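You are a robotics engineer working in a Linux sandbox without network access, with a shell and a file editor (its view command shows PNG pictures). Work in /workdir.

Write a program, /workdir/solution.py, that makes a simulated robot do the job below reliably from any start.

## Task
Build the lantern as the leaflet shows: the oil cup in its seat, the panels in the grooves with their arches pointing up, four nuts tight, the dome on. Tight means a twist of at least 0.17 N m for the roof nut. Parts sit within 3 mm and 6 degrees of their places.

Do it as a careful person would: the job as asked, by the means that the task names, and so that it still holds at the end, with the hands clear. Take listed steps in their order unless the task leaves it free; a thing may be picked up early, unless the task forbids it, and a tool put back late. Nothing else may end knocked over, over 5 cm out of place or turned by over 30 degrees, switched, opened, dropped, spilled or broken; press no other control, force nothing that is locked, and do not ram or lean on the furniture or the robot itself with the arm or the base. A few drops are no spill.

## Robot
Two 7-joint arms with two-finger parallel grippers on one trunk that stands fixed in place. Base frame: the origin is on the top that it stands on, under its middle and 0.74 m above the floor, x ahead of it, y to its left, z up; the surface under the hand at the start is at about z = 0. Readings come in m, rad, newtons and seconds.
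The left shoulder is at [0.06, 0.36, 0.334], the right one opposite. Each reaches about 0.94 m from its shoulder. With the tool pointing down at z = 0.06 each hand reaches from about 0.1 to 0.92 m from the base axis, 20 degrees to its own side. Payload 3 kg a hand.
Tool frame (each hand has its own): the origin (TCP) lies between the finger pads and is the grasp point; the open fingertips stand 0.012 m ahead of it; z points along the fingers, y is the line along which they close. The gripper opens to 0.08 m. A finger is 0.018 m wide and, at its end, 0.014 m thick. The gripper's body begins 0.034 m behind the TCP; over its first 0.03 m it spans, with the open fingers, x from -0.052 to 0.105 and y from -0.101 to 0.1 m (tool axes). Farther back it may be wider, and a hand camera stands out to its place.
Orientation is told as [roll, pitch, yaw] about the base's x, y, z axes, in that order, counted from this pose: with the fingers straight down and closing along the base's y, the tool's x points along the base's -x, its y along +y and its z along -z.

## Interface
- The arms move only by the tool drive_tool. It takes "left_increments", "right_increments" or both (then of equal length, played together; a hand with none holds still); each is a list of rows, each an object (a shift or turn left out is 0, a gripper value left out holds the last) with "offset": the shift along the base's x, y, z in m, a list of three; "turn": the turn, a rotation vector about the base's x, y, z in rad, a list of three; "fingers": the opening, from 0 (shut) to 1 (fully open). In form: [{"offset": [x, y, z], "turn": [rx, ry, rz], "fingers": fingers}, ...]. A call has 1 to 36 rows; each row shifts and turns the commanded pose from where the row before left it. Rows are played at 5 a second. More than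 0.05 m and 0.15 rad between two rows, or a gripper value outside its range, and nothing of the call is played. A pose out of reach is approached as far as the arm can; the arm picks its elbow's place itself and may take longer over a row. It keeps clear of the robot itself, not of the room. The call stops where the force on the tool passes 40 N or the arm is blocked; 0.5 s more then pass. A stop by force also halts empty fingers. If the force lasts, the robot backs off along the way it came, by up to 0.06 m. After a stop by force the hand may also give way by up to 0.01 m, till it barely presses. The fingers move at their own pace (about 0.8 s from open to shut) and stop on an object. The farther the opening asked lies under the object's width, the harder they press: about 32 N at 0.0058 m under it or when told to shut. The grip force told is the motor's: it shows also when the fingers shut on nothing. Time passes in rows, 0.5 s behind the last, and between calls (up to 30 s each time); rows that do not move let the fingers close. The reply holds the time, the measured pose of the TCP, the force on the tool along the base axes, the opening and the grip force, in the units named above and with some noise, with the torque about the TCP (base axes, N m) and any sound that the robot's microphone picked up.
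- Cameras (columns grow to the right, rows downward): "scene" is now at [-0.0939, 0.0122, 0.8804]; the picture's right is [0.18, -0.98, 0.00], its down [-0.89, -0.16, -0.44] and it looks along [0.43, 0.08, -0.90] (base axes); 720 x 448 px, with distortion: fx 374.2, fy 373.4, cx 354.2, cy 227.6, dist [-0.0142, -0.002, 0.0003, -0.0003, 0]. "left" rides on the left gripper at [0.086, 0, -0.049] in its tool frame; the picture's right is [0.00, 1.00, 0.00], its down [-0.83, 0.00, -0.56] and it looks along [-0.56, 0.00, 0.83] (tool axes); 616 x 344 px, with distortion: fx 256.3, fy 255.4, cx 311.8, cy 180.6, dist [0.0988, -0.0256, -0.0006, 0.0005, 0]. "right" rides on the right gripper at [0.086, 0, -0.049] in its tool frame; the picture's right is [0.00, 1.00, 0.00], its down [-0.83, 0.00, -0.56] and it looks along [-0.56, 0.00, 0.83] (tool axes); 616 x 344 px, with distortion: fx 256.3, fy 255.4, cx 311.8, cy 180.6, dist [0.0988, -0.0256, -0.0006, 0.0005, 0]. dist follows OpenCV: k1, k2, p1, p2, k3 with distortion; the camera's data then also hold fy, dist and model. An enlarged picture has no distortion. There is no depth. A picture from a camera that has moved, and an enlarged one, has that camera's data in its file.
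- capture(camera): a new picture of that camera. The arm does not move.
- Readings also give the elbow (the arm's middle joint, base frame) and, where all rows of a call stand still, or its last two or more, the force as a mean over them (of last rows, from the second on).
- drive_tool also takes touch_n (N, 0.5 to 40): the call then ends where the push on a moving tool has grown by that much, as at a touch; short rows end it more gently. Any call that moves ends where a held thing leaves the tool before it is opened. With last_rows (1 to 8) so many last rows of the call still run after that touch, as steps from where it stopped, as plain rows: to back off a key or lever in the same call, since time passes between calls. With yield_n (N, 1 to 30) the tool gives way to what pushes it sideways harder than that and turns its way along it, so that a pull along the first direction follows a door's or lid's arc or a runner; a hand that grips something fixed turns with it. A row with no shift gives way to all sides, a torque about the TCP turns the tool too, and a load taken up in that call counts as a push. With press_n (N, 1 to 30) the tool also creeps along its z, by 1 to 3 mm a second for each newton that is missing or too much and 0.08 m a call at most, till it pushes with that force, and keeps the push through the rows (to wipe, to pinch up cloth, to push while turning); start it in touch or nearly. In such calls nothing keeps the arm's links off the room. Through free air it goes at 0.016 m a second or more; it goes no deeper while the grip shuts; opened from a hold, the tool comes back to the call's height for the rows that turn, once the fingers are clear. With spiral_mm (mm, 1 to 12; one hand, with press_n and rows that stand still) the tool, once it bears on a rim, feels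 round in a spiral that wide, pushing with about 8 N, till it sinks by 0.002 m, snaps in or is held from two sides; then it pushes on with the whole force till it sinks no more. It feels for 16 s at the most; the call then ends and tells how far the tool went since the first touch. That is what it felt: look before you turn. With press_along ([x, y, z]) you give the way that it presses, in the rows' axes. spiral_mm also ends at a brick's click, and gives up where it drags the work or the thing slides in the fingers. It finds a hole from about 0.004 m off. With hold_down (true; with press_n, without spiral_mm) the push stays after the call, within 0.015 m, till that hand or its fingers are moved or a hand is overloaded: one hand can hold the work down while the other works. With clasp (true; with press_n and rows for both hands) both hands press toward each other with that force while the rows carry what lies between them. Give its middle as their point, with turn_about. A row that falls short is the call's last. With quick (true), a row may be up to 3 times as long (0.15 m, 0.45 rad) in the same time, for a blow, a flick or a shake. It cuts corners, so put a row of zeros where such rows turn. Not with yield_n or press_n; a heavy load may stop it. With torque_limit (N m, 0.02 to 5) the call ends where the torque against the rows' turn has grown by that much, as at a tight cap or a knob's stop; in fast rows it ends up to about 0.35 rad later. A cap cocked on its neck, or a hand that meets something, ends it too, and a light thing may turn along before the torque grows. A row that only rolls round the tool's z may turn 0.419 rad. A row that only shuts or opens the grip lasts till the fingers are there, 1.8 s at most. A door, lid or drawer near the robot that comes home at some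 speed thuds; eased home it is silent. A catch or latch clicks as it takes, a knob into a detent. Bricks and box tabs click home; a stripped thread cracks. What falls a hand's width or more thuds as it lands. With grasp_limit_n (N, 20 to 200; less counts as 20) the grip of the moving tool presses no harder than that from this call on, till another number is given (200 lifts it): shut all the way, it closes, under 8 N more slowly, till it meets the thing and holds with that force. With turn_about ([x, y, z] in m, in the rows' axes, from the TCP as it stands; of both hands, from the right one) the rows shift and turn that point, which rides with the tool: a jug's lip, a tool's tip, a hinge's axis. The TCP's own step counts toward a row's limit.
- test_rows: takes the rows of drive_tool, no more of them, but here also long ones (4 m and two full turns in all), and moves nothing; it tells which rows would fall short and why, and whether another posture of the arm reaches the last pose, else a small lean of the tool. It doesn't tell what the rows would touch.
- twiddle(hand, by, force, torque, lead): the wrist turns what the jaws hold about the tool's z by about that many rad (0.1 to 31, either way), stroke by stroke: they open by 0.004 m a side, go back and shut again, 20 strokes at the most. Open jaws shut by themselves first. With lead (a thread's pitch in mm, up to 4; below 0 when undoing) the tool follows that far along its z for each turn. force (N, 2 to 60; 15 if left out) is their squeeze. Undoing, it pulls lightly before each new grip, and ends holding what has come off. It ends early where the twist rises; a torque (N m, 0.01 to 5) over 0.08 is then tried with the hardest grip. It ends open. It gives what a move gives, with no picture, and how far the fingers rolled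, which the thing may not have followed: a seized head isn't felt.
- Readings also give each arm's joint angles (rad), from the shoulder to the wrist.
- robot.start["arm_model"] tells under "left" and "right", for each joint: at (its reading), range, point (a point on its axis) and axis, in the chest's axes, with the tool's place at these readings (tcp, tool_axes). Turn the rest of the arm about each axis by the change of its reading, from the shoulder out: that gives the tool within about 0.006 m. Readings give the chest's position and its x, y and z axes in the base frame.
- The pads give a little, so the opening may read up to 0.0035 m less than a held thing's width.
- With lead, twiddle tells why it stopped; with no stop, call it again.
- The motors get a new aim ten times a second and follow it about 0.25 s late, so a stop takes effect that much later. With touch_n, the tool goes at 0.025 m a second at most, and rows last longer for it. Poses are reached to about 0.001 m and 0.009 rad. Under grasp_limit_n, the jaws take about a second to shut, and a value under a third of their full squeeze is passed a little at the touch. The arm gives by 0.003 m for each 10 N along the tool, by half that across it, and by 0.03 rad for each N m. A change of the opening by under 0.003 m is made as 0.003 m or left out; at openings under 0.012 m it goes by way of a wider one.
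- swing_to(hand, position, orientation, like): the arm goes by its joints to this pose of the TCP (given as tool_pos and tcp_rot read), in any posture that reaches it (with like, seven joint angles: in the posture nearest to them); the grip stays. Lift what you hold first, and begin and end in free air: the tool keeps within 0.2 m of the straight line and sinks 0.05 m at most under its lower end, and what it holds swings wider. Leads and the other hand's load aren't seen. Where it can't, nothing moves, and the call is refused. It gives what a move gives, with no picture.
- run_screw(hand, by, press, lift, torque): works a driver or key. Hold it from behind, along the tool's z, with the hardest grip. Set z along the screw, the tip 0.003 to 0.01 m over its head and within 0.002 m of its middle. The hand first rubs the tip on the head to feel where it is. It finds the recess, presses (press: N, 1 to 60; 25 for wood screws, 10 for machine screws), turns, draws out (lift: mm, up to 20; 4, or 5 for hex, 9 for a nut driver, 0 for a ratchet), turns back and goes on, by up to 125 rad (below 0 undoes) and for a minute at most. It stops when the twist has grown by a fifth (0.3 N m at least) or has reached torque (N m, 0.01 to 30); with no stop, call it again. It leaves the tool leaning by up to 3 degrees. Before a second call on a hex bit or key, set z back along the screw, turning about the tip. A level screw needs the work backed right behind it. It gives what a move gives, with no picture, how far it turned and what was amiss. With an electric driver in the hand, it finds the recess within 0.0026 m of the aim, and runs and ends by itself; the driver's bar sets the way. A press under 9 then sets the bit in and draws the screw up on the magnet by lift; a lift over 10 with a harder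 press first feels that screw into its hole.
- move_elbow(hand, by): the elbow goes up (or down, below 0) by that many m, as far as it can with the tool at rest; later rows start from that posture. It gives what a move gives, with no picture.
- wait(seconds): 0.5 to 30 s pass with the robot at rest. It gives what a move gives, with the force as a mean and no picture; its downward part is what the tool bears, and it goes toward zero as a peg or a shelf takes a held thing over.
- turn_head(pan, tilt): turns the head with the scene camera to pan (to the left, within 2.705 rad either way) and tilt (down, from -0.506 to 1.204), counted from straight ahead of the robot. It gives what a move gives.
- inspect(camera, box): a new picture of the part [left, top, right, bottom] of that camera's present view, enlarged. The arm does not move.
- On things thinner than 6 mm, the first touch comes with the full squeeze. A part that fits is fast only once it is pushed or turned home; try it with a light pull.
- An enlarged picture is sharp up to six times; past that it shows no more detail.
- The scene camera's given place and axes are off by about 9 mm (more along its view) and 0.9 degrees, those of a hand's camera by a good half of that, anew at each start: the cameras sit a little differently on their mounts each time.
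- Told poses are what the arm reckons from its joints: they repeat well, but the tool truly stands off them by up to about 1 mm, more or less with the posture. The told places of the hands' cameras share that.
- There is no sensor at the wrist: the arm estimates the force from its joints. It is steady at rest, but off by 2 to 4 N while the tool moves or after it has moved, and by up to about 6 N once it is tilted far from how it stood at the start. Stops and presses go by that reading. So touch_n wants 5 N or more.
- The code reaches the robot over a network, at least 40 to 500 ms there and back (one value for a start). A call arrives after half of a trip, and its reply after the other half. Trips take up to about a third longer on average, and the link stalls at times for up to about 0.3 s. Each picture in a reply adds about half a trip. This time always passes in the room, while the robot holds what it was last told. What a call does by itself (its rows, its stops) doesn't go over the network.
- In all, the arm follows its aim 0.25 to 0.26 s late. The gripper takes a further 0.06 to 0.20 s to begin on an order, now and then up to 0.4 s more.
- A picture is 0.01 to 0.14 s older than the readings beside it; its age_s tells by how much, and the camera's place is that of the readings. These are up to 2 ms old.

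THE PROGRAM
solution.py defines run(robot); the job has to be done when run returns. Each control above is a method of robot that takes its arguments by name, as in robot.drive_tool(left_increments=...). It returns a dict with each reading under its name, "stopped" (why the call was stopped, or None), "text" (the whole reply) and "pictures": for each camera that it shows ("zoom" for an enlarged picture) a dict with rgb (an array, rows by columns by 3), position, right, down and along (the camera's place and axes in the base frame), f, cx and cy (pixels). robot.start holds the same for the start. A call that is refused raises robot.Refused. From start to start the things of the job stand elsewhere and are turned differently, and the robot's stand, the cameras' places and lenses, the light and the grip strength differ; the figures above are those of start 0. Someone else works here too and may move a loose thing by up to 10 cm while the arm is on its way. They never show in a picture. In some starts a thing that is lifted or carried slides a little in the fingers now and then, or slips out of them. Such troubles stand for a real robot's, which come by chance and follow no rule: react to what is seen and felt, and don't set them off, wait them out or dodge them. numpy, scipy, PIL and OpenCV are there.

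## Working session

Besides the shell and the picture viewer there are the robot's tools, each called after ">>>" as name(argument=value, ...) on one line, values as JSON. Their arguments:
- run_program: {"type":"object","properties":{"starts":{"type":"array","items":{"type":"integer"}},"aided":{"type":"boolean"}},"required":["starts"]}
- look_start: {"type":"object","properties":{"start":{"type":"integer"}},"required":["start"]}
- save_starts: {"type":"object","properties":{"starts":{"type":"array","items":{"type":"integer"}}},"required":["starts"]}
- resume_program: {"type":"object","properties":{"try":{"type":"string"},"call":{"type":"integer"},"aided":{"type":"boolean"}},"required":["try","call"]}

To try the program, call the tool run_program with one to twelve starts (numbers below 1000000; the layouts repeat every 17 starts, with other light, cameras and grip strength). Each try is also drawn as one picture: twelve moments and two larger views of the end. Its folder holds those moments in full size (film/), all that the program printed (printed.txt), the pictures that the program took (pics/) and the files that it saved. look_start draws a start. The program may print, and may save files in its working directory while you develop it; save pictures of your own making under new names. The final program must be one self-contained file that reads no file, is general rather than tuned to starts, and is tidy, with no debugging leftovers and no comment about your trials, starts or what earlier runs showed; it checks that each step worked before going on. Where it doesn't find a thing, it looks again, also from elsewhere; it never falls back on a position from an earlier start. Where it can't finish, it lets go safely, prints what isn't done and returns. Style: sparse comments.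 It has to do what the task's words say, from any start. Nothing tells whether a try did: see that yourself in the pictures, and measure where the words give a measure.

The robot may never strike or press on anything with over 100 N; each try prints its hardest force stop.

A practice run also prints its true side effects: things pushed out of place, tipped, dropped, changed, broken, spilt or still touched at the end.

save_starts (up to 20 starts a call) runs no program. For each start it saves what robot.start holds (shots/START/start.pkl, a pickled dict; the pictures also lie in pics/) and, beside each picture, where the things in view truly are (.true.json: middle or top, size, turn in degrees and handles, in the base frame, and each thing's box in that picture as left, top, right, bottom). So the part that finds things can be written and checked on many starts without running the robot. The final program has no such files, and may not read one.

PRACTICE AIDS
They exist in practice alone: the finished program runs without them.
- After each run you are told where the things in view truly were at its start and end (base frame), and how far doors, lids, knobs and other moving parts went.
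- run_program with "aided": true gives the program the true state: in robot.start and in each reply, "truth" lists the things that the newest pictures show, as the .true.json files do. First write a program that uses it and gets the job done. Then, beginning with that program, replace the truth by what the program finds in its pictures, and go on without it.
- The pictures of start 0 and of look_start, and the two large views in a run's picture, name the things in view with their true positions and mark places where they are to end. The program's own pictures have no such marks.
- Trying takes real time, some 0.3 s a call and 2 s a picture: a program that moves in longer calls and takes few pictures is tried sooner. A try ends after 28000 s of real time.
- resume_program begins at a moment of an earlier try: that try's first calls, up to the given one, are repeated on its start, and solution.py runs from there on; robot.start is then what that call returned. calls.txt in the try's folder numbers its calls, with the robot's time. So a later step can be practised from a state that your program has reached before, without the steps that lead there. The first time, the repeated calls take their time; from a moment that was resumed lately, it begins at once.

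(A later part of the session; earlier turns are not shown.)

```bash
cd /workdir; cat src/c_vision.py
```

```text
# ---------------------------------------------------------------- vision

def blur(image, sigma):
    return cv2.GaussianBlur(image, (0, 0), sigma)


def grow(mask, pixels):
    size = 2 * int(abs(pixels)) + 1
    disc = cv2.getStructuringElement(cv2.MORPH_ELLIPSE, (size, size))
    return (cv2.dilate if pixels > 0 else cv2.erode)(mask.astype(np.uint8), disc) > 0


def spread_over(sizes, count):
    """Even samples of pieces of these sizes: each one's piece, and how far along it it lies."""
    marks = (np.arange(count) + 0.5) * sizes.sum() / max(count, 1)
    index, part = np.divmod(np.interp(marks, np.r_[0, np.cumsum(sizes)], np.arange(len(sizes) + 1)), 1)
    return index.astype(int), part


class View:
    """An enlarged (and so undistorted) picture with the pose of its camera."""

    def __init__(self, picture, pose):
        self.pose, self.focal = pose, picture['f']
        self.centre = np.array([picture['cx'], picture['cy']]) - 0.5
        self.size = np.array(picture['rgb'].shape[1::-1])
        self.rgb = picture['rgb'].astype(np.float32)
        self.image = np.sqrt(blur(self.rgb, 0.8) + 8)
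        self.fingers, self.wood, self.grains = [], np.zeros(2), {}

    def project(self, points):
        local = (points - self.pose[:3, 3]) @ self.pose[:3, :3]
        return local[..., :2] / np.maximum(local[..., 2:], 0.01) * self.focal + self.centre

    def ground(self, pixels, z=0.):
        rays = np.insert((pixels - self.centre) / self.focal, 2, 1, -1) @ self.pose[:3, :3].T
        return self.pose[:3, 3] + rays * (z - self.pose[2, 3]) / np.minimum(rays[..., 2:], -1e-3)

    def shows(self, pixels, border=4):
        return np.all((pixels > border) & (pixels < self.size - 1 - border), -1)

    def scale(self, point):
        """Pixels to the metre at that point."""
        return self.focal / max((point - self.pose[:3, 3]) @ self.pose[:3, 2], 0.01)

    def outline(self, things, scale=1., pad=0):
        """Mask of what the things cover."""
        mask = np.zeros(np.round(self.size[::-1] * scale).astype(int) + 2 * pad, np.uint8)
        for thing in things:
            pose = thing.pose
            for piece in thing.shape.pieces:
                pixels = (np.clip(self.project(apply(pose, piece)), -5000, 5000) + 0.5) * scale - 0.5 + pad
                cv2.fillConvexPoly(mask, cv2.convexHull((8 * pixels).astype(np.int32)), 1, shift=3)
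        return mask > 0

    def tints(self):
        level = np.log(blur(self.rgb, 1.) + 10)
        return level[..., :2] - level[..., 1:]

    def masks(self):
        """Where the picture shows brass or pale wood, and where the dark table."""
        red, yellow = np.moveaxis(self.tints() - self.wood, 2, 0)
        brass = yellow - 0.8 * red > 0.13
        brass &= yellow > 0
        glint = self.rgb.min(2) > 200
        brass |= glint & grow(brass, 6)
        return brass, ~brass & (red > -0.13)

    def grain(self, sigma):
        """Direction of the picture's edges as cosine and sine of twice the angle."""
        if not self.grains:
            dx, dy = (cv2.Sobel(self.image, -1, *order, scale=1 / 8) for order in ((1, 0), (0, 1)))
            xx, yy, xy = (dx * dx).mean(2), (dy * dy).mean(2), (dx * dy).mean(2)
            self.grains[0] = np.dstack([xx - yy, 2 * xy]) / (xx + yy + 0.04)[..., None]
        if sigma not in self.grains:
            self.grains[sigma] = blur(self.grains[0], sigma)
        return self.grains[sigma]

    def hidden(self, points, things):
        eye, hidden = self.pose[:3, 3], np.zeros(len(points), bool)
        for thing in things + self.fingers:
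            back = inv(thing.pose)
            start, rays = apply(back, eye), (points - eye) @ back[:3, :3].T
            for planes in thing.shape.planes:
                slope = rays @ planes[:, :3].T
                cut = -(planes[:, :3] @ start + planes[:, 3] + 0.15 * MM) / np.where(slope == 0, 1e-12, slope)
                hidden |= np.where(slope < 0, cut, 0).max(1) < np.where(slope >= 0, cut, 1).min(1)
        return hidden

    def contour(self, things, others=(), count=500):
        """Points on the visible edges of the things, and the edges' directions."""
        ends = []
        for thing in things:
            pose, edges = thing.pose, thing.shape.edges
            sight = apply(inv(pose), self.pose[:3, 3]) - edges[:, 0]
            front = np.einsum('ekd,ed->ek', edges[:, 2:], sight) > 0
            ends.append(apply(pose, edges[np.where(thing.shape.sharp, front.any(1), front.sum(1) == 1), :2]))
        points, ways = self.dots(np.vstack(ends), 4 * count)
        seen = np.flatnonzero(~self.hidden(points, list(things) + list(others)))
        seen = seen[::len(seen) // count + 1]
        return points[seen], ways[seen]

    def dots(self, ends, count):
        lengths = norm(np.diff(self.project(ends), axis=1)[:, 0], axis=1).clip(1e-6, 2000)
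        index, part = spread_over(lengths, int(lengths.sum() / 2.5))
        start, end = ends[index].swapaxes(0, 1)
        points = start + part[:, None] * (end - start)
        keep = np.flatnonzero(self.shows(self.project(points)))
        keep = keep[::len(keep) // count + 1]
        return points[keep], unit(end - start)[keep]

    def motion(self, points, ways, axes, spread):
        """Pixels, edge normals and how the pixels move with each of the six freedoms."""
        pixels, local = self.project(points), apply(inv(axes), points)
        moves = [np.tile(axis, (len(points), 1)) for axis in np.eye(3)] + [np.cross(axis, local) for axis in np.eye(3)]
        rates = [(self.project(points + 1e-5 * move @ axes[:3, :3].T) - pixels) * 1e5 for move in moves]
        normals = unit(self.project(points + 1e-5 * ways) - pixels) @ [[0, -1], [1, 0]]
        return pixels, normals, np.stack(rates, 2) * spread

    def search(self, pixels, normals, rates):
        """The move within the spread that lays most of the contour on edges of its direction."""
        pixels, normals, rates = (part[::len(pixels) // 200 + 1] for part in (pixels, normals, rates))
        twice = np.c_[normals[:, 0] ** 2 - normals[:, 1] ** 2, 2 * normals.prod(1)].astype(np.float32)
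        span = np.sqrt(np.mean(np.einsum('nd,ndk->nk', normals, rates) ** 2, 0)) + 1e-9
        moves = np.vstack([np.zeros(6), RANDOM.uniform(-1, 1, (2500, 6))])
        for sigma in (6, 3, 1.5, 1):
            if sigma > 1 and sigma > span.max() / 4:
                continue
            for _ in range(2):
                spots = (pixels + (moves @ rates.reshape(-1, 6).T).reshape(len(moves), -1, 2)).astype(np.float32)
                score = np.einsum('mnd,nd->m', cv2.remap(self.grain(sigma), spots, None, cv2.INTER_LINEAR), twice)
                best = moves[np.argsort(-score * (1 - 0.02 * np.sum(moves ** 2, 1)))[:40]]
                jitter = RANDOM.normal(size=(800, 6)) * np.minimum(0.7 * sigma / span, 0.3)
                moves = np.vstack([best, np.clip(np.tile(best, (20, 1)) + jitter, -1, 1)])
        return moves[0]

    def snap(self, pixels, normals, window):
        """Distance along each normal to the picture's edge, and that edge's weight."""
        steps = np.arange(-window - 1, window + 1.1, 0.5)
        line = pixels[:, None] + steps[:, None] * normals[:, None]
        side = (normals @ [[0, 1], [-1, 0]])[:, None]
        values = sum(cv2.remap(self.image, (line + k * side).astype(np.float32), None, cv2.INTER_LINEAR,
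                               borderMode=cv2.BORDER_REPLICATE) for k in (-1.5, 0, 1.5)) / 3
        slope = np.sqrt(np.mean((values[:, 2:] - values[:, :-2]) ** 2, 2))
        before, here, after = slope[:, :-2], slope[:, 1:-1], slope[:, 2:]
        peaks = here * ((here >= before) & (here >= after))
        at = np.arange(len(pixels)), np.argmax(peaks * np.exp(-(steps[2:-2] / window) ** 2), 1)
        fine = (before - after)[at] / np.minimum((before + after - 2 * here)[at], -1e-6)
        return steps[2:-2][at[1]] + 0.25 * np.clip(fine, -1, 1), peaks[at] ** 2 / (peaks[at] ** 2 + 0.02)

    def align(self, points, ways, axes, spread, search=True):
        """The move that lays a contour on the picture, and the share of it that finds an edge.

        The spread bounds the shifts along and the turns about the given axes.
        """
        if len(points) < 30:
            return SAME, 0.
        state = self.search(*self.motion(points, ways, axes, spread)) if search else np.zeros(6)
        grain = max(1., 0.15 * MM * self.scale(points.mean(0)))
        for window in (3, 3, 2, 2, 2, 0):
            move = axes @ shift(*(state * spread)[:3]) @ spin(*(state * spread)[3:]) @ inv(axes)
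            if window:
                pixels, normals, rates = self.motion(apply(move, points), ways @ move[:3, :3].T, axes, spread)
                error, weight = self.snap(pixels, normals, window * grain)
                weight = weight * self.shows(pixels) * np.exp(-(error / (0.7 * window * grain)) ** 2)
                rows = np.einsum('nd,ndk->nk', normals, rates)
                prior = 20 * grain ** 2
                state = state + np.linalg.solve(rows.T * weight @ rows + prior * np.eye(6),
                                                rows.T @ (weight * error) - prior * state)
        return move, float(weight.mean())

    def fit(self, thing, axes, spread, others=()):
        """Moves the thing to where the picture shows it; tells how well it fits there."""
        things = [member for member in thing.family() if member is thing or thing.kind != 'panel rack']
        others = [other for other in {*others, *thing.family()} if other not in things]
        for search in (True, False):
            move, support = self.align(*self.contour(things, others), axes, np.array(spread), search)
            thing.move(move @ thing.pose)
            axes = move @ axes
        return support

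    def evidence(self, known):
        """1 where the picture shows a part that is not a known one, -1 where the table, else 0."""
        brass, table = self.masks()
        margin = 2 + 0.003 * self.scale(self.ground(self.size / 2))
        return (brass & ~grow(self.outline(known), margin)) - table.astype(np.float32) * ~self.outline(self.fingers)

    def blobs(self, known):
        """Bounds, middle and size in square metres of the unexplained things on the table."""
        evidence = self.evidence(known)
        count, labels, stats, middles = cv2.connectedComponentsWithStats(grow(evidence > 0, 1).astype(np.uint8))
        for label in 1 + np.argsort(-stats[1:, 4]):
            area = stats[label, 4] / self.scale(self.ground(middles[label], 0.015)) ** 2
            around = grow(labels == label, 6) & ~grow(labels == label, 2) if area > 2e-4 else None
            if around is not None and np.mean(evidence[around] < 0) > 0.35:
                yield np.array([stats[label, :2], stats[label, :2] + stats[label, 2:4]]), middles[label], area

    def match(self, thing, middle, evidence, scale, pad):
        """Slides a thing over the table to where its outline covers the most of a blob."""
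        centre = cloud(thing.family()).mean(0)
        for _ in range(2):
            step = self.ground(middle, centre[2]) - centre
            thing.move(shift(*step) @ thing.pose)
            centre = centre + step
            mask = self.outline(thing.family(), scale, pad)
            left, top, width, height = cv2.boundingRect(grow(mask, 3).astype(np.uint8))
            if not mask.any():
                return -np.inf
            stencil = (1.5 * mask - 0.5 * grow(mask, 3))[top:top + height, left:left + width]
            score = cv2.matchTemplate(evidence, stencil.astype(np.float32), cv2.TM_CCORR)
            rows, columns = np.indices(score.shape)
            score[np.hypot(rows - top, columns - left) > 40] = -np.inf
            _, best, _, (column, row) = cv2.minMaxLoc(score)
            middle = middle + np.array([column - left, row - top]) / scale
        thing.move(shift(*(self.ground(middle, centre[2]) - centre)) @ thing.pose)
        return best

    def identify(self, middle, wanted, known):
        """Which of the wanted things a blob shows best, and its pose; None if it shows none."""
        evidence, pad = self.evidence(known), 40
        scale = min(1., 550 / self.scale(self.ground(middle, 0.015)))
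        small = np.pad(cv2.resize(evidence, None, fx=scale, fy=scale, interpolation=cv2.INTER_AREA), pad)
        found = []
        for thing in {thing.kind: thing for thing in wanted}.values():
            before = thing.pose
            for rest in [SAME] * (thing.kind not in MARKS) + [LYING['nut']] * (thing.kind == 'nut'):
                tried, period = [], 360 if thing.load or rest is not SAME else 90 * (thing.kind not in ROUND)
                for yaw in np.arange(0, period or 1, 15):
                    thing.move(spin(z=yaw * DEG) @ rest)
                    tried.append((self.match(thing, middle, small, scale, pad), thing.pose))
                for _, pose in sorted(tried, key=lambda pair: -pair[0])[:2]:
                    thing.move(pose)
                    mask = self.outline(thing.family())
                    whole = self.shows(self.project(cloud(thing.family())), -15).all()
                    if whole and evidence[mask].sum() > 0.4 * mask.sum():
                        axes = shift(*cloud([thing]).mean(0))
                        support = self.fit(thing, axes, [0.008, 0.008, 0, 0, 0, 0.25 * bool(period)], known)
                        mask = self.outline(thing.family())
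                        around = evidence[grow(mask, 5 / scale) & ~grow(mask, 2 / scale)]
                        merit = support * evidence[mask].mean() * np.mean(around <= 0)
                        found.append((merit * np.sqrt(mask.sum()) * (merit > 0.33), thing, thing.pose))
            thing.move(before)
        self.found = found  # dev
        best = max(found, key=lambda entry: entry[0], default=(0,))
        return best[1:] if best[0] > 0 else None


class Search:
    """Finds a fallen part, however it lies, in several views of one place."""

    def __init__(self, views, thing, known):
        self.views, self.thing, self.known, self.maps = views, thing, known, []
        shape = thing.shape
        self.middle = (shape.points.min(0) + shape.points.max(0)) / 2
        lengths = norm(shape.edges[:, 1] - shape.edges[:, 0], axis=1)
        index, part = spread_over(lengths, 400 if thing.kind in ROUND else 80)
        edges, self.sharp = shape.edges[index].astype(np.float32), shape.sharp[index]
        self.points = (edges[:, 0] + part[:, None] * (edges[:, 1] - edges[:, 0]) - self.middle).astype(np.float32)
        self.ways, self.normals = unit(edges[:, 1] - edges[:, 0]), edges[:, 2:]
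        hull = ConvexHull(shape.points)
        corners = shape.points[hull.simplices] - self.middle
        index, _ = spread_over(norm(np.cross(*(corners[:, 1:] - corners[:, :1]).swapaxes(0, 1)), axis=1), 120)
        self.skin = np.einsum('nk,nkd->nd', RANDOM.dirichlet([1, 1, 1], len(index)), corners[index]).astype(np.float32)
        self.facing = hull.equations[index, :3].astype(np.float32)
        for view in views:
            pixels = 0.004 * view.scale(view.ground(view.size / 2))
            explained = np.zeros(view.size[::-1], bool)
            explained[tuple(view.project(view.contour(known, count=4000)[0]).round().astype(int).T[::-1])] = True
            explained = grow(explained, 0.3 * pixels + 1) | grow(view.outline(view.fingers), pixels)
            evidence, (brass, _) = view.evidence(known), view.masks()
            body = np.minimum(1.5 * evidence, -0.5 * ~(brass | view.outline(known + view.fingers)))
            body[grow(grow(evidence > 0, 0.6 * pixels), -0.6 * pixels)] = 1
            self.maps.append((np.dstack([view.grain(0) * ~explained[..., None], body]).astype(np.float32), explained))

    def score(self, axes, middles, sigma):
        """How well edges and body agree with the pictures, blurred by sigma, for many poses."""
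        total, some = 0, slice(None, None, 1 + 2 * (sigma > 0.0045 and len(self.points) > 100))
        for view, (image, _) in zip(self.views, self.maps):
            pixels = max(1., sigma * view.scale(middles.mean(0)))
            turn = (axes.swapaxes(1, 2) @ view.pose[:3, :3]).astype(np.float32)
            place = ((middles - view.pose[:3, 3]) @ view.pose[:3, :3]).astype(np.float32)[:, None]

            def sample(points, layers, outside=0):
                local = points @ turn + place
                flat = local[..., :2] / np.maximum(local[..., 2:], 0.01)
                spots = (flat * view.focal + view.centre).astype(np.float32)
                return flat, cv2.remap(layers, spots, None, cv2.INTER_LINEAR, borderValue=outside)

            points = self.points[some]
            flat, values = sample(points, blur(image[..., :2], pixels) * np.float32(0.8 * pixels))
            ways = self.ways[some] @ turn
            dx, dy = np.moveaxis(ways[..., :2] - flat * ways[..., 2:], 2, 0)
            eye = -(place @ turn.swapaxes(1, 2))[:, 0]
            a, b = (eye @ normal.T > np.sum(normal * points, 1) for normal in self.normals[some].swapaxes(0, 1))
            length = np.hypot(dx, dy) + 1e-6
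            seen = np.where(self.sharp[some], a | b, a ^ b) * length
            agree = ((dy * dy - dx * dx) * values[..., 0] - 2 * dx * dy * values[..., 1]) / length ** 2
            total += np.sum(seen * agree.clip(-1, 1), 1) / (seen.sum(1) + 1)
            covered = sample(self.skin, blur(image[..., 2], 0.6 * pixels), -0.5)[1]
            total += 2 * np.mean(covered * np.abs(unit(eye) @ self.facing.T), 1)
        return total

    def likeliest(self, poses):
        return poses[self.score(poses[:, :3, :3], (poses @ shift(*self.middle))[:, :3, 3], 0.002).argmax()]

    def likely_spots(self, spot, count, doubt):
        """Places near the spot where the views show something new, or, with the weight doubt, can't tell."""
        spots = np.r_[spot[:2], 0] + RANDOM.normal(0, 0.06, (60000, 3))
        spots[:, 2], weights = abs(spots[:, 2]), 1e-9
        for view, (image, _) in zip(self.views, self.maps):
            pixels = view.project(spots)
            columns, rows = np.clip(pixels, 0, view.size - 1).astype(int).T
            weights *= np.interp(image[rows, columns, 2], [-1, 0, 1], [0.003, doubt, 1]) * (0.02 + view.shows(pixels))
        return RANDOM.choice(spots, count, p=weights / weights.sum()) + RANDOM.normal(0, 0.004, (count, 3))

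    def scatter(self, middles, boxes):
        """Random ways to lie at these places, on the table or on other things."""
        count, rests = len(middles), np.array(RESTS[self.thing.kind])[:, :3, :3]
        spreads = RANDOM.choice([0, 0.1, 0.3, 1.2], count)[:, None]
        yaws = Rotation.from_rotvec(RANDOM.uniform(0, 2 * np.pi, (count, 1)) * [0, 0, 1])
        leans = Rotation.from_rotvec(spreads * RANDOM.normal(size=(count, 3)))
        axes = (yaws * leans).as_matrix() @ RANDOM.choice(rests, count)
        points = self.skin[::3] @ axes.swapaxes(1, 2) + middles[:, None]
        rises = height(points, boxes) - points[..., 2]
        lowest = rises[np.arange(count), points[..., 2].argmin(1)]
        return axes, middles + np.outer(np.where(np.arange(count) % 2, lowest, rises.max(1)), [0, 0, 1])

    def candidates(self, spot, boxes):
        """A few distinct poses that fit the pictures."""
        found, levers = [], np.sqrt(np.sum(self.points ** 2, 1)[:, None] - self.points ** 2).max(0)
        for doubt in (0.01, 0.1, 1):
            axes, middles = self.scatter(self.likely_spots(spot, 12000, doubt), boxes)
            for sigma in MM * np.array([6, 5, 4, 3, 2.5, 2, 1.5, 1.2, 1, 0.8]):
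                sunk = np.maximum(-(self.points @ axes[:, 2].T + middles[:, 2]).min(0) - 0.002, 0)
                order = np.argsort(100 * sunk - self.score(axes, middles, sigma))
                niches = np.c_[middles / 0.012, 1.5 * axes[:, :, 2]].round()[order]
                best = order[np.sort(np.unique(niches, axis=0, return_index=True)[1])[:int(1.5e4 * sigma)]]
                leaders = [frame(middles[k], axes[k].T) @ shift(*-self.middle) for k in best[:4]]
                best = np.tile(np.r_[best, order[:15]], (30, 1))
                steps = sigma * RANDOM.normal(size=(*best.shape, 6)) * RANDOM.uniform(0.2, 1.5, (*best.shape, 1))
                steps[0] = 0
                best, steps = best.ravel(), steps.reshape(-1, 6)
                axes = axes[best] @ Rotation.from_rotvec(steps[:, 3:] / levers).as_matrix()
                middles = middles[best] + steps[:, :3]
            found += leaders
        return found

    def merit(self, pose, play):
        """Fits the part within this play of a pose; tells how well the pictures show it there."""
        thing, turn = self.thing, play / np.abs(self.points).max()
        thing.move(pose)
        for view in self.views * 2:
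            spread = np.array([play] * 3 + [turn] * 2 + [turn * (thing.kind not in ROUND)])
            axes = thing.pose @ shift(*self.middle)
            move, _ = view.align(*view.contour([thing], self.known, 250), axes, spread, False)
            thing.move(move @ thing.pose)
        weights, covered, union = [np.zeros(60)], 0, 30
        for view, (image, explained) in zip(self.views, self.maps):
            points, ways = view.contour([thing], self.known, 2000)
            if len(points):
                pixels, normals, _ = view.motion(points, ways, SAME, np.zeros(6))
                error, weight = view.snap(pixels, normals, 2)
                fresh = ~explained[tuple(pixels.round().astype(int).T[::-1])]
                weights.append((weight * np.exp(-(error / 1.5) ** 2))[fresh])
                mask = view.outline([thing])
                near = grow(mask, 0.008 * view.scale(thing.pose[:3, 3]))
                covered += image[..., 2][mask].sum()
                union += np.sum(mask | near & (image[..., 2] > 0))
        self.parts = np.concatenate(weights).mean(), covered / union  # dev
        return np.concatenate(weights).mean() + 0.5 * covered / union + 0.1 * (resting(thing) is not None)


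def turn_right_way(views, thing, known):
    """Swaps head and foot of a post or panel if its marks say so; tells whether they did."""
    kind, flips = MARKS[thing.kind]
    others, votes = [*{*known, thing}], np.array([0.02, 0])
    for (k, flip), view in product(enumerate(flips), views):
        marks = Thing(kind, thing.pose @ flip)
        points, ways = view.contour([marks], others)
        support = view.align(points, ways, marks.pose, MM * np.array([0.5, 0.5, 1, 0, 0, 0]))[1]
        votes[k] += (support - 0.33) * np.clip(len(points) / 70 - 0.5, 0, 1)
    thing.move(thing.pose @ flips[votes.argmax()])
    print('votes', votes.round(2))  # dev
    return votes.argmax() > 0


def find_grooves(view, post):
    """Turns a post by quarters till its grooves lie as the notches in its top; tells whether it had to."""
    votes = np.zeros(4)
    for k, side in enumerate(turns(4)):
        points, ways = view.dots(apply(post.pose @ side, NOTCH_EDGES), 100)
        seen = ~view.hidden(points, [post])
        if seen.sum() > 0.6 * len(points):
            pixels, normals, _ = view.motion(points[seen], ways[seen], SAME, np.zeros(6))
            votes[k] = np.mean(view.snap(pixels, normals, max(1.5, 0.5 * MM * view.scale(points[0])))[1] ** 5) - 0.6
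    quarter = np.argmax(votes + np.roll(votes, -1) + [0.1, 0, 0, 0])
    post.move(post.pose @ turns(4)[quarter])
    return quarter > 0
```

```bash
cd /workdir; cat src/d_arm.py src/e_cell.py
```

```text
# ---------------------------------------------------------------- arms

REST = np.array([0, -0.75, 0, 2., 0, np.pi - 1.25, 0])
# The most that each joint turns in one swing.
PACES = np.array([1, 1, 1, 1.2, 1.2, 1.2, 3])


def hand_balls(opening):
    """Balls (x, y, z, radius) that fill the hand in the tool frame; the fingers come first."""
    half = opening / MM / 2
    balls = [(x, side * (half + out), z, r) for side in (-1, 1)
             for x, out, z, r in ((-2, 7, 4.5, 7.5), (2, 7, 4.5, 7.5), (0, 9, -8, 9), (0, 16, -24, 11))]
    balls += [(0, y, -53, 19) for y in range(-84, 85, 21)] + [(0, y, -76, 31) for y in range(-72, 73, 36)]
    balls += [(93, 0, -63, 14), (70, 0, -74, 20), (42, 0, -76, 22), (-37, 0, -61, 18)]
    return MM * np.array(balls)


def filling(thing):
    """Balls (x, y, z, radius) that fill a part in its own frame."""
    balls = []
    for x, y, _, low, high in thing.shape.bulk:
        half = np.array([x, y, (high - low) / 2])
        radius = np.clip(half.min(), 0.008, 0.015)
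        spans = [np.linspace(-1, 1, 1 + int(np.ceil(h / 0.012))) * h for h in np.maximum(half - radius, 0)]
        balls += [(*at + [0, 0, (low + high) / 2], radius) for at in np.stack(np.meshgrid(*spans), -1).reshape(-1, 3)]
    return np.array(balls)


def placed(poses, balls):
    return balls[:, :3] @ np.swapaxes(poses[..., :3, :3], -1, -2) + poses[..., None, :3, 3]


class Chain:
    """Kinematics of an arm, for many postures at once."""

    def __init__(self, model, chest):
        self.zero = np.array(model['at'])
        self.low, self.high = np.transpose(model['range'])
        self.points, self.axes = np.add(model['point'], chest), unit(np.array(model['axis']))
        self.tip = frame(np.add(model['tcp'], chest), model['tool_axes'])
        self.cross = np.cross(np.eye(3), self.axes[:, None])
        self.mirror = np.sign(self.axes[0, 2]) ** np.arange(1, 8)
        (_, shoulder, _, elbow, wrist, _, flange), a = self.points, self.axes * self.mirror[:, None]
        balls = [(0, shoulder + s * a[1], 0.062) for s in (-0.07, 0, 0.07)]
        balls += [(2, shoulder + s * a[2], 0.062) for s in (0.1, 0.18, 0.25)]
        balls += [(3, elbow + s * a[3], 0.06) for s in (-0.055, 0, 0.055)]
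        balls += [(4, wrist - s * a[4] + t * a[5], r) for s, t, r in
                  ((0.3, 0, 0.062), (0.23, 0, 0.06), (0.15, 0.06, 0.045), (0.08, 0.075, 0.045), (0, 0.075, 0.055))]
        balls += [(5, wrist, 0.056)] + [(5, flange - s * a[6], 0.052) for s in (0.135, 0.09, 0.04)]
        self.link = np.array([ball[0] for ball in balls])
        self.centres = np.array([[*ball[1], 1] for ball in balls])
        self.radii = np.array([ball[2] for ball in balls])

    def links(self, joints):
        angle = (joints - self.zero)[..., None, None]
        turn = np.eye(3) + np.sin(angle) * self.cross + (1 - np.cos(angle)) * (self.cross @ self.cross)
        links = np.tile(SAME, turn.shape[:-2] + (1, 1))
        links[..., :3, :3] = turn
        links[..., :3, 3] = self.points - (turn @ self.points[..., None])[..., 0]
        for k in range(1, 7):
            links[..., k, :, :] = links[..., k - 1, :, :] @ links[..., k, :, :]
        return links

    def tool(self, joints):
        return self.links(joints)[..., 6, :, :] @ self.tip

    def balls(self, joints):
        return (self.links(joints)[..., self.link, :3, :] @ self.centres[..., None])[..., 0]

    def jacobian(self, joints):
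        links = self.links(joints)
        tool = links[:, 6] @ self.tip
        axes = (links[..., :3, :3] @ self.axes[..., None])[..., 0]
        points = (links[..., :3, :3] @ self.points[..., None])[..., 0] + links[..., :3, 3]
        return tool, np.concatenate([np.cross(axes, tool[:, None, :3, 3] - points), 0.3 * axes], 2).swapaxes(1, 2)

    def solve(self, joints, goals, rounds=8):
        """The postures near the given ones that reach the goals, and whether they do."""
        for _ in range(rounds):
            tool, rates = self.jacobian(joints)
            way, turn = gap(tool, goals)
            error = np.c_[way, 0.3 * turn]
            across = rates.swapaxes(1, 2)
            step = (across @ np.linalg.solve(rates @ across + 2e-4 * np.eye(6), error[..., None]))[..., 0]
            step /= np.maximum(1, np.abs(step).max(1, keepdims=True) / 0.5)
            joints = np.clip(joints + step, self.low + 0.05, self.high - 0.05)
        return joints, norm(error, axis=1) < 5e-4

    def guesses(self, goals):
        """A rough posture for each goal, with the elbow swung at random."""
        joints = np.tile([0, 0.1, 0, 2.1, 0, 0.95, 0], (len(goals), 1))
        way = goals[:, :3, 3] - self.points[1]
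        swing = RANDOM.normal(0, 0.8, len(goals))
        joints[:, 0], joints[:, 2] = np.arctan2(way[:, 1], way[:, 0]) + swing, -swing
        joints[:, [1, 4]] += RANDOM.normal(0, 0.4, (len(goals), 2))
        joints *= self.mirror
        tools = self.tool(joints)
        joints[:, 6] = self.mirror[6] * np.sum(gap(tools, goals)[1] * tools[:, :3, 2], 1)
        middle = (self.low[6] + self.high[6]) / 2 + RANDOM.normal(0, 0.4, len(goals))
        joints[:, 6] = (joints[:, 6] - middle + np.pi) % (2 * np.pi) + middle - np.pi
        return np.clip(joints, self.low + 0.1, self.high - 0.1)


class Arm:
    """One arm with its hand and camera."""

    def __init__(self, name, cell):
        self.name, self.cell, self.load = name, cell, []
        self.chain = Chain(cell.readings['arm_model'][name], cell.readings['chest position'])
        self.wood, self.barred = np.zeros(2), []
        self.pinch, self.width, self.patience = None, 0., 0
        self.lens = cell.readings['pictures'][name]
        axes = [self.lens[axis] for axis in ('right', 'down', 'along')]
        self.eye = inv(self.pose) @ frame(self.lens['position'], axes)

    def reading(self, key):
        return np.array(self.cell.readings[f'{self.name}_{key}'])

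    @property
    def pose(self):
        pose = shift(*self.reading('tool_pos'))
        pose[:3, :3] = Rotation.from_euler('xyz', self.reading('tcp_rot')).as_matrix()
        return pose @ FINGERS_DOWN

    @property
    def joints(self):
        return self.reading('joint angles')

    @property
    def opening(self):
        return float(self.reading('opening'))

    def look(self, points=None, margin=0.01):
        """A picture enlarged round the points, or of the whole view."""
        size = np.array(self.lens['rgb'].shape[1::-1])
        low, high = np.zeros(2), size
        if points is not None:
            local = apply(inv(self.pose @ self.eye), points)
            depth = np.maximum(local[:, 2:], 0.02)
            flat = np.vstack([local[:, :2] - margin, local[:, :2] + margin]) / np.vstack([depth, depth])
            pixels = flat * self.lens['f'] + [self.lens['cx'], self.lens['cy']]
            low, high = np.clip([pixels.min(0), pixels.max(0)], 0, size)
            half = size / 2 * np.clip(np.max((high - low) / size), 1 / 6, 1)
            middle = np.clip((low + high) / 2, half, size - half)
            low, high = middle - half, middle + half
        box = [int(round(edge)) for edge in (*low, *high)]
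        picture = self.cell.call('inspect', camera=self.name, box=box)['pictures']['zoom']
        view = View(picture, self.pose @ self.eye)
        view.wood = self.wood
        view.fingers = [Thing('finger', self.pose @ side @ shift(y=self.opening / 2)) for side in turns(2)]
        return view

    def calibrate(self):
        """Finds how the camera sits on its mount from its view of the open fingers."""
        self.grip(0.08)
        edges = np.vstack([PAD_EDGES, PAD_EDGES * [1, -1, 1]])
        for _ in range(3):
            view = self.look(apply(self.pose, edges).reshape(-1, 3), 0.016)
            axes = frame(self.pose[:3, 3], view.pose[:3, :3].T)
            for spread in np.outer([1, 1 / 2, 1 / 3], [0.01, 0.01, 0.018, 0.03, 0.03, 0.03]):
                move, support = view.align(*view.dots(apply(self.pose, edges), 500), axes, spread)
                view.pose = inv(move) @ view.pose
            if support > 0.85:
                self.eye = inv(self.pose) @ view.pose
                return
        raise Trouble(f'the {self.name} camera does not show the fingers clearly')

    def drive(self, rows, **options):
        reply = self.cell.call('drive_tool', **{self.name + '_increments': rows}, **options)
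        return reply['stopped']

    def grip(self, opening):
        self.drive([{'fingers': min(1., opening / 0.08)}])

    def go(self, goal, step=0.04, opening=None, touch=None):
        """Moves the tool straight to a pose. With touch, tells whether it met something first."""
        way, turn = gap(self.pose, goal)
        count = int(np.clip(np.ceil(max(norm(way) / step, norm(turn) / 0.13)), 1, 36))
        rows = [{'offset': (way / count).tolist(), 'turn': (turn / count).tolist()} for _ in range(count)]
        if opening is not None:
            rows[0]['fingers'] = min(1., opening / 0.08)
        stopped = self.drive(rows, **({'touch_n': touch} if touch else {}))
        if stopped and touch and 'force' in stopped:
            return True
        way, turn = gap(self.pose, goal)
        if stopped or norm(way) > 0.007 or norm(turn) > 0.04:
            self.barred.append(goal)
            raise Trouble(stopped or f'the {self.name} hand fell short of its goal')
        return False

    def rise(self, height, **options):
        return self.go(shift(z=height) @ self.pose, **options)

    def swing(self, joints):
        """Goes to a posture by the joints; if that is refused, the tool is driven along the first part of the way."""
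        pose = self.chain.tool(joints)
        angles = Rotation.from_matrix((pose @ FINGERS_DOWN)[:3, :3]).as_euler('xyz')
        for between in np.linspace(self.joints, joints, 4)[1:]:
            try:
                stopped = self.cell.call('swing_to', hand=self.name, position=pose[:3, 3].tolist(),
                                         orientation=angles.tolist(), like=joints.tolist())['stopped']
            except Trouble:
                self.go(self.chain.tool(between))
                continue
            apart = norm(self.chain.balls(self.joints) - self.chain.balls(joints), axis=1).max()
            if stopped or apart > 0.06 or abs(self.joints[6] - joints[6]) > 1:
                raise Trouble(stopped or f'the {self.name} arm came to another posture than planned')
            return

    def room(self, joints, boxes, their_joints):
        """Clearances of the arm's balls from the room, from the other arm and from its own upper end."""
        chain, other, hand = self.chain, self.cell.other(self).chain, hand_balls(0.08)
        balls = np.concatenate([chain.balls(joints), placed(chain.tool(joints), hand)], -2)
        theirs = np.vstack([other.balls(their_joints), placed(other.tool(their_joints), hand)])
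        radii, links, ends = np.r_[chain.radii, hand[:, 3]], slice(3, -len(hand)), slice(-len(hand) - 7, None)
        room = np.minimum(distance(balls[..., links, :], boxes), balls[..., links, 2]) - radii[links]
        apart = (cdist(balls.reshape(-1, 3), theirs) - radii).min(1).reshape(balls.shape[:-1]) - radii - 0.02
        own = np.min([norm(balls[..., ends, :] - balls[..., [k], :], axis=-1) for k in range(6)], 0) - 0.062
        own = np.minimum(own, distance(balls[..., ends, :], self.cell.columns)) - radii[ends]
        return np.concatenate([room, apart, own], -1)

    def rate(self, paths, opening, spare=()):
        """Cost of each path of tool poses (inf if it can't be done), and the posture at its last pose."""
        if not len(paths):
            return np.zeros(0), np.zeros((0, 7))
        boxes, hand, chain = self.cell.boxes(spare), hand_balls(opening), self.chain
        spots = placed(paths, hand)
        room = np.minimum(distance(spots, boxes), spots[..., 2]) - hand[:, 3]
        room = np.minimum(room, distance(spots, self.cell.columns) - hand[:, 3] - 0.008)
        room[..., :8] += 0.004 * (spots[..., :8, 2] < 0.03) * (room[..., :8] > 0.002)
        room = room.min((1, 2))
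        costs, postures = np.full(len(paths), np.inf), np.zeros((len(paths), 7))
        free = np.flatnonzero(room > 0.002)
        if not len(free):
            return costs, postures
        tries = int(np.clip(500 // len(free), 8, 60))
        index = np.repeat(free, tries)
        joints = chain.solve(chain.guesses(paths[index, 0]), paths[index, 0], 14)[0]
        worst = np.zeros(len(index))
        for k in range(paths.shape[1]):
            joints, reached = chain.solve(joints, paths[index, k], 6)
            limit = np.minimum(joints - chain.low, chain.high - joints).min(1)
            clear = self.room(joints, boxes, REST).min(1)
            supple = np.linalg.svd(chain.jacobian(joints)[1], compute_uv=False)[:, -1]
            cost = (3 * np.maximum(0.35 - limit, 0) + 15 * np.maximum(0.06 - clear, 0)
                    + 20 * np.maximum(0.09 - supple, 0) + 0.05 * np.sum(joints[:, [2, 4]] ** 2, 1))
            fair = reached & (limit > 0.09) & (clear > 0.01) & (np.abs(joints[:, [2, 4]]).max(1) < 1.7)
            worst = np.maximum(worst, np.where(fair, cost, np.inf))
        worst += 0.03 * np.abs(joints - self.joints)[:, :6].max(1)
        best = np.arange(len(free)) * tries + worst.reshape(-1, tries).argmin(1)
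        costs[free], postures[free] = worst[best] + 40 * np.maximum(0.015 - room[free], 0), joints[best]
        for pose in self.barred:
            apart = np.abs(paths - pose)
            costs += 3 * np.any((apart[..., 3].max(-1) < 0.04) & (apart[..., :3].max((-1, -2)) < 0.25), 1)
        return costs, postures

    def route(self, start, goal):
        """The shortest chain of postures between which hand, load and arm stay clear and the tool nearly upright."""
        chain, boxes, ends = self.chain, self.cell.boxes(), np.array([start, goal])
        balls = np.vstack([hand_balls(self.opening)] + [np.c_[placed(thing.place, filling(thing)), filling(thing)[:, 3]]
                                                        for thing in self.load])

        def room(joints):
            spots = placed(chain.tool(joints), balls)
            return np.c_[np.minimum(distance(spots, boxes + self.cell.columns), spots[..., 2]) - balls[:, 3],
                         self.room(joints, boxes, self.cell.other(self).joints)]

        def clear(joints):
            return np.all(room(joints) > least, 1) & (tilt_of(chain.tool(joints)) < steepest)

        least, steepest = np.minimum(room(ends).min(0) - 0.004, 0.022), tilt_of(chain.tool(ends)).max() + 0.6
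        over = np.vstack([chain.solve(ends, shift(z=up) @ chain.tool(ends))[0] for up in (0.05, 0.13)])
        others = over[2] + RANDOM.uniform(0, 1, (200, 1)) * (over[3] - over[2])
        others += RANDOM.uniform(0, 1, (200, 1)) ** 2 * (REST - others) * [1, 1, 1, 1, 1, 1, 0]
        others += RANDOM.uniform(0, 0.4, (200, 1)) * RANDOM.normal(size=(200, 7))
        others = np.vstack([over, np.clip(others, chain.low + 0.15, chain.high - 0.15)])
        stops = np.vstack([ends, others[clear(others)]])
        lengths, checked = 0.4 + cdist(stops / PACES, stops / PACES), set()
        for _ in range(400):
            before = dijkstra(lengths, indices=1, return_predecessors=True)[1]
            path = [0]
            while path[-1] != 1 and before[0] >= 0:
                path.append(before[path[-1]])
            for a, b in set(zip(path, path[1:])) - checked:
                if clear(np.linspace(stops[a], stops[b], 2 + int(np.abs(stops[b] - stops[a]).max() / 0.04))).all():
                    checked.add((a, b))
                else:
                    lengths[a, b] = lengths[b, a] = np.inf
            if before[0] >= 0 and checked >= set(zip(path, path[1:])):
                return stops[path]
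        raise Trouble(f'no clear way for the {self.name} arm')

    def travel(self, goal):
        """Swings to a posture by a clear route."""
        if np.abs(goal - self.joints).max() > 0.02:
            stops = self.route(self.joints, goal)
            for a, b in zip(stops, stops[1:]):
                for joints in np.linspace(a, b, int(np.ceil(np.max(np.abs(b - a) / PACES))) + 1)[1:]:
                    self.swing(joints)

    def park(self, roll=None):
        self.travel(np.r_[REST[:6], np.clip(self.joints[6], -2.5, 1) if roll is None else roll])


# ---------------------------------------------------------------- the room

ROLLS = -np.pi / 2, 0, -np.pi, np.pi / 2, -2.4, -0.8


class Cell:
    """The robot, the room round it and the parts on the table."""

    def __init__(self, robot):
        self.robot, self.readings = robot, dict(robot.start)
        self.arms = [Arm(name, self) for name in ('left', 'right')]
        self.columns = [(shift(*arm.chain.points[1, :2]), (radius, radius, radius, 0, top))
                        for arm in self.arms for radius, top in ((0.096, 0.22), (0.101, 0.152))]
        self.fixtures, self.leaflet = [], []
        self.grid = np.stack(np.meshgrid(np.arange(0, 1.1, 0.005), np.arange(-1.2, 1.2, 0.005), 0), -1)[:, :, 0]
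        self.bare = np.zeros(self.grid.shape[:2], bool)
        self.things, self.missing = [], []

    def call(self, name, **arguments):
        try:
            reply = getattr(self.robot, name)(**arguments)
        except self.robot.Refused as refusal:
            raise Trouble(f'{name} was refused: {refusal}')
        self.readings.update(reply)
        return reply

    def other(self, arm):
        return self.arms[arm is self.arms[0]]

    def standing(self):
        """All parts whose place is known and that are not in a hand."""
        return [member for thing in self.things if thing.holder is None and thing not in self.missing
                for member in thing.family()]

    def known(self):
        return self.standing() + [thing for arm in self.arms for thing in arm.load]

    def boxes(self, spare=()):
        return self.fixtures + [box for thing in self.standing() if thing not in spare for box in thing.boxes()]

    def survey(self, things):
        """Raises both arms, calibrates their cameras, maps the room and finds the things."""
        self.things, self.missing = list(things), list(things)
        lift = [{'offset': [-0.01, 0, 0.04]}] * 3
        self.call('drive_tool', left_increments=lift, right_increments=lift)
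        for arm in self.arms:
            arm.swing(REST)
        for arm in self.arms:
            arm.calibrate()
        for roll in (0, -np.pi / 2):
            for arm in self.arms:
                arm.park(roll)
                view = arm.look()
                pixels = view.project(self.grid)
                seen = view.shows(pixels) & (norm(self.grid - view.pose[:3, 3], axis=2) < 1.25)
                columns, rows = pixels[seen].round().astype(int).T
                if not roll:
                    x, y, _ = self.grid[seen].T
                    arm.wood = view.wood = np.median(view.tints()[rows, columns][(x < 0.45) & (abs(y) < 0.45)], 0)
                self.bare[seen] |= grow(grow(np.logical_or(*view.masks()), -2), 2)[rows, columns]
                self.scan(arm, view)
        self.map_room()
        if self.missing:
            self.find()

    def map_room(self):
        """Puts walls at the table's far and left edges, and the leaflet where the table is covered."""
        _, labels, stats, _ = cv2.connectedComponentsWithStats(grow(self.bare, -4).astype(np.uint8))
        table = grow(labels == 1 + np.argmax(stats[1:, 4]), 4)
        xs, ys = self.grid[0, :, 0], self.grid[:, 0, 1]
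        self.far, (self.right, self.left) = xs[table.sum(0) > 40].max(), ys[table.sum(1) > 40][[0, -1]]
        self.fixtures = [(shift(self.far + 0.995), (1, 3, 0, -1, 3)), (shift(y=self.left + 1), (3, 1, 0, -1, 3)),
                         (shift(-0.01), (0.06, 0.05, 0.05, 0, 0.9)), (SAME, (0.07, 0.07, 0.07, 0, 0.03))]
        x, y = self.grid[..., 0], self.grid[..., 1]
        covered = ~table & (x > 0.3) & (x < self.far - 0.02) & (y > self.right + 0.02) & (y < self.left - 0.03)
        count, labels, stats, _ = cv2.connectedComponentsWithStats(grow(covered, -5).astype(np.uint8))
        if count > 1:
            covered &= grow(labels == 1 + np.argmax(stats[1:, 4]), 10)
            rows = np.flatnonzero(covered.sum(1) > 3)
            front = np.c_[xs[covered[rows].argmax(1)], ys[rows]]
            near = front[front[:, 1] > front[-1, 1] - 0.3].astype(np.float32)
            dx, dy, x0, y0 = cv2.fitLine(near, cv2.DIST_L1, 0, 1e-3, 1e-3).ravel()
            corner = shift(x0 + (front[-1, 1] - y0) * dx / dy, front[-1, 1]) @ spin(z=-np.arctan(dx / dy))
            self.leaflet = [Thing('leaflet', corner)]
            self.fixtures += [(corner @ shift(0.097, -0.22), (0.102 - 0.024 * k, 0.228, 0, 0, 0.068 * (k + 1)))
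                              for k in range(4)]

    def scan(self, arm, view):
        """Looks closely at each blob of the view that no known part explains."""
        for bounds, middle, area in list(view.blobs(self.known())):
            spot = view.ground(middle, 0.015)
            remote = spot[0] < 0 or norm(spot - view.pose[:3, 3]) > 1.1
            if remote or not self.missing or not view.shows(bounds, 1).all():
                continue
            corners = np.stack(np.meshgrid(*bounds.T), -1).reshape(-1, 2)
            close = arm.look(view.ground(corners, 0.015), 0.025)
            aim = close.project(spot)
            for _ in range(3):
                blobs = [blob for blob in close.blobs(self.known()) if close.shows(blob[0], 1).all()]
                found = blobs and self.missing and close.identify(
                    min(blobs, key=lambda blob: norm(blob[1] - aim))[1], self.missing, self.known())
                if not found:
                    break
                thing, pose = found
                thing.move(pose)
                self.missing.remove(thing)

    def overviews(self, rolls):
        for roll in rolls:
            for arm in self.arms:
                self.other(arm).park()
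                arm.park(roll)
                yield arm, arm.look()

    def find(self):
        """Looks from above, all round, for the things that are missing."""
        for arm, view in self.overviews(ROLLS):
            self.scan(arm, view)
            if not self.missing:
                return

    def clues(self, thing):
        """Places to look for a part at: unexplained blobs, where it was last, where it may be hidden."""
        last = cloud([thing]).mean(0)
        for rolls in (ROLLS[:2], ROLLS[2:]):
            spots = [view.ground(middle, 0.01) for _, view in self.overviews(rolls)
                     for _, middle, _ in view.blobs(self.known() + self.leaflet)]
            spots = [spot for spot in spots if 0 < spot[0] < self.far and self.right < spot[1] < self.left]
            yield from sorted(spots, key=lambda spot: norm(spot - last))[:3]
            yield last
        yield from (other.pose[:3, 3] for other in self.things if other.load or other.kind in RACKED)

    def look_round(self, spot):
        """Up to three views of a place from different sides."""
        top = height(np.r_[spot[:2], 0] + np.insert(0.04 * circle(8), 2, 0, 1), self.boxes()).max().clip(0, 0.15)
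        spot = np.r_[spot[:2], 0.02 + top / 2]
        stances = [spin(y=tilt) @ FINGERS_DOWN @ shift(0.56 * far - 0.086, 0, 0.049 - 0.83 * far)
                   for far, tilt in ((0.3, 0), (0.37, 0), (0.33, -0.4))]
        poses = np.array([shift(*spot) @ yaw @ stance for stance in stances for yaw in turns(12)])
        sides, tours = unit(poses[:, :2, 0]), []
        for arm in self.arms:
            costs, postures = arm.rate(poses[:, None], 0.08)
            costs, tour = np.minimum(2 * costs + 0.3 * (np.arange(36) // 12), 20), []
            for _ in range(3):
                tour.append((costs.min(), postures[costs.argmin()]))
                costs = costs + 4 * np.maximum(sides @ sides[costs.argmin()], 0) ** 2
            tours.append((sum(cost for cost, _ in tour), arm, [posture for cost, posture in tour if cost < 20]))
        _, arm, postures = min(tours, key=lambda tour: tour[0])
        self.other(arm).park()
        views = []
        for posture in sorted(postures, key=lambda posture: posture[6]):
            try:
                arm.travel(posture)
                views.append(arm.look(spot + np.outer([-1, 1], [0, 0, top / 2]), 0.09))
            except Trouble:
                arm.barred.append(arm.chain.tool(posture))
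        return views
```

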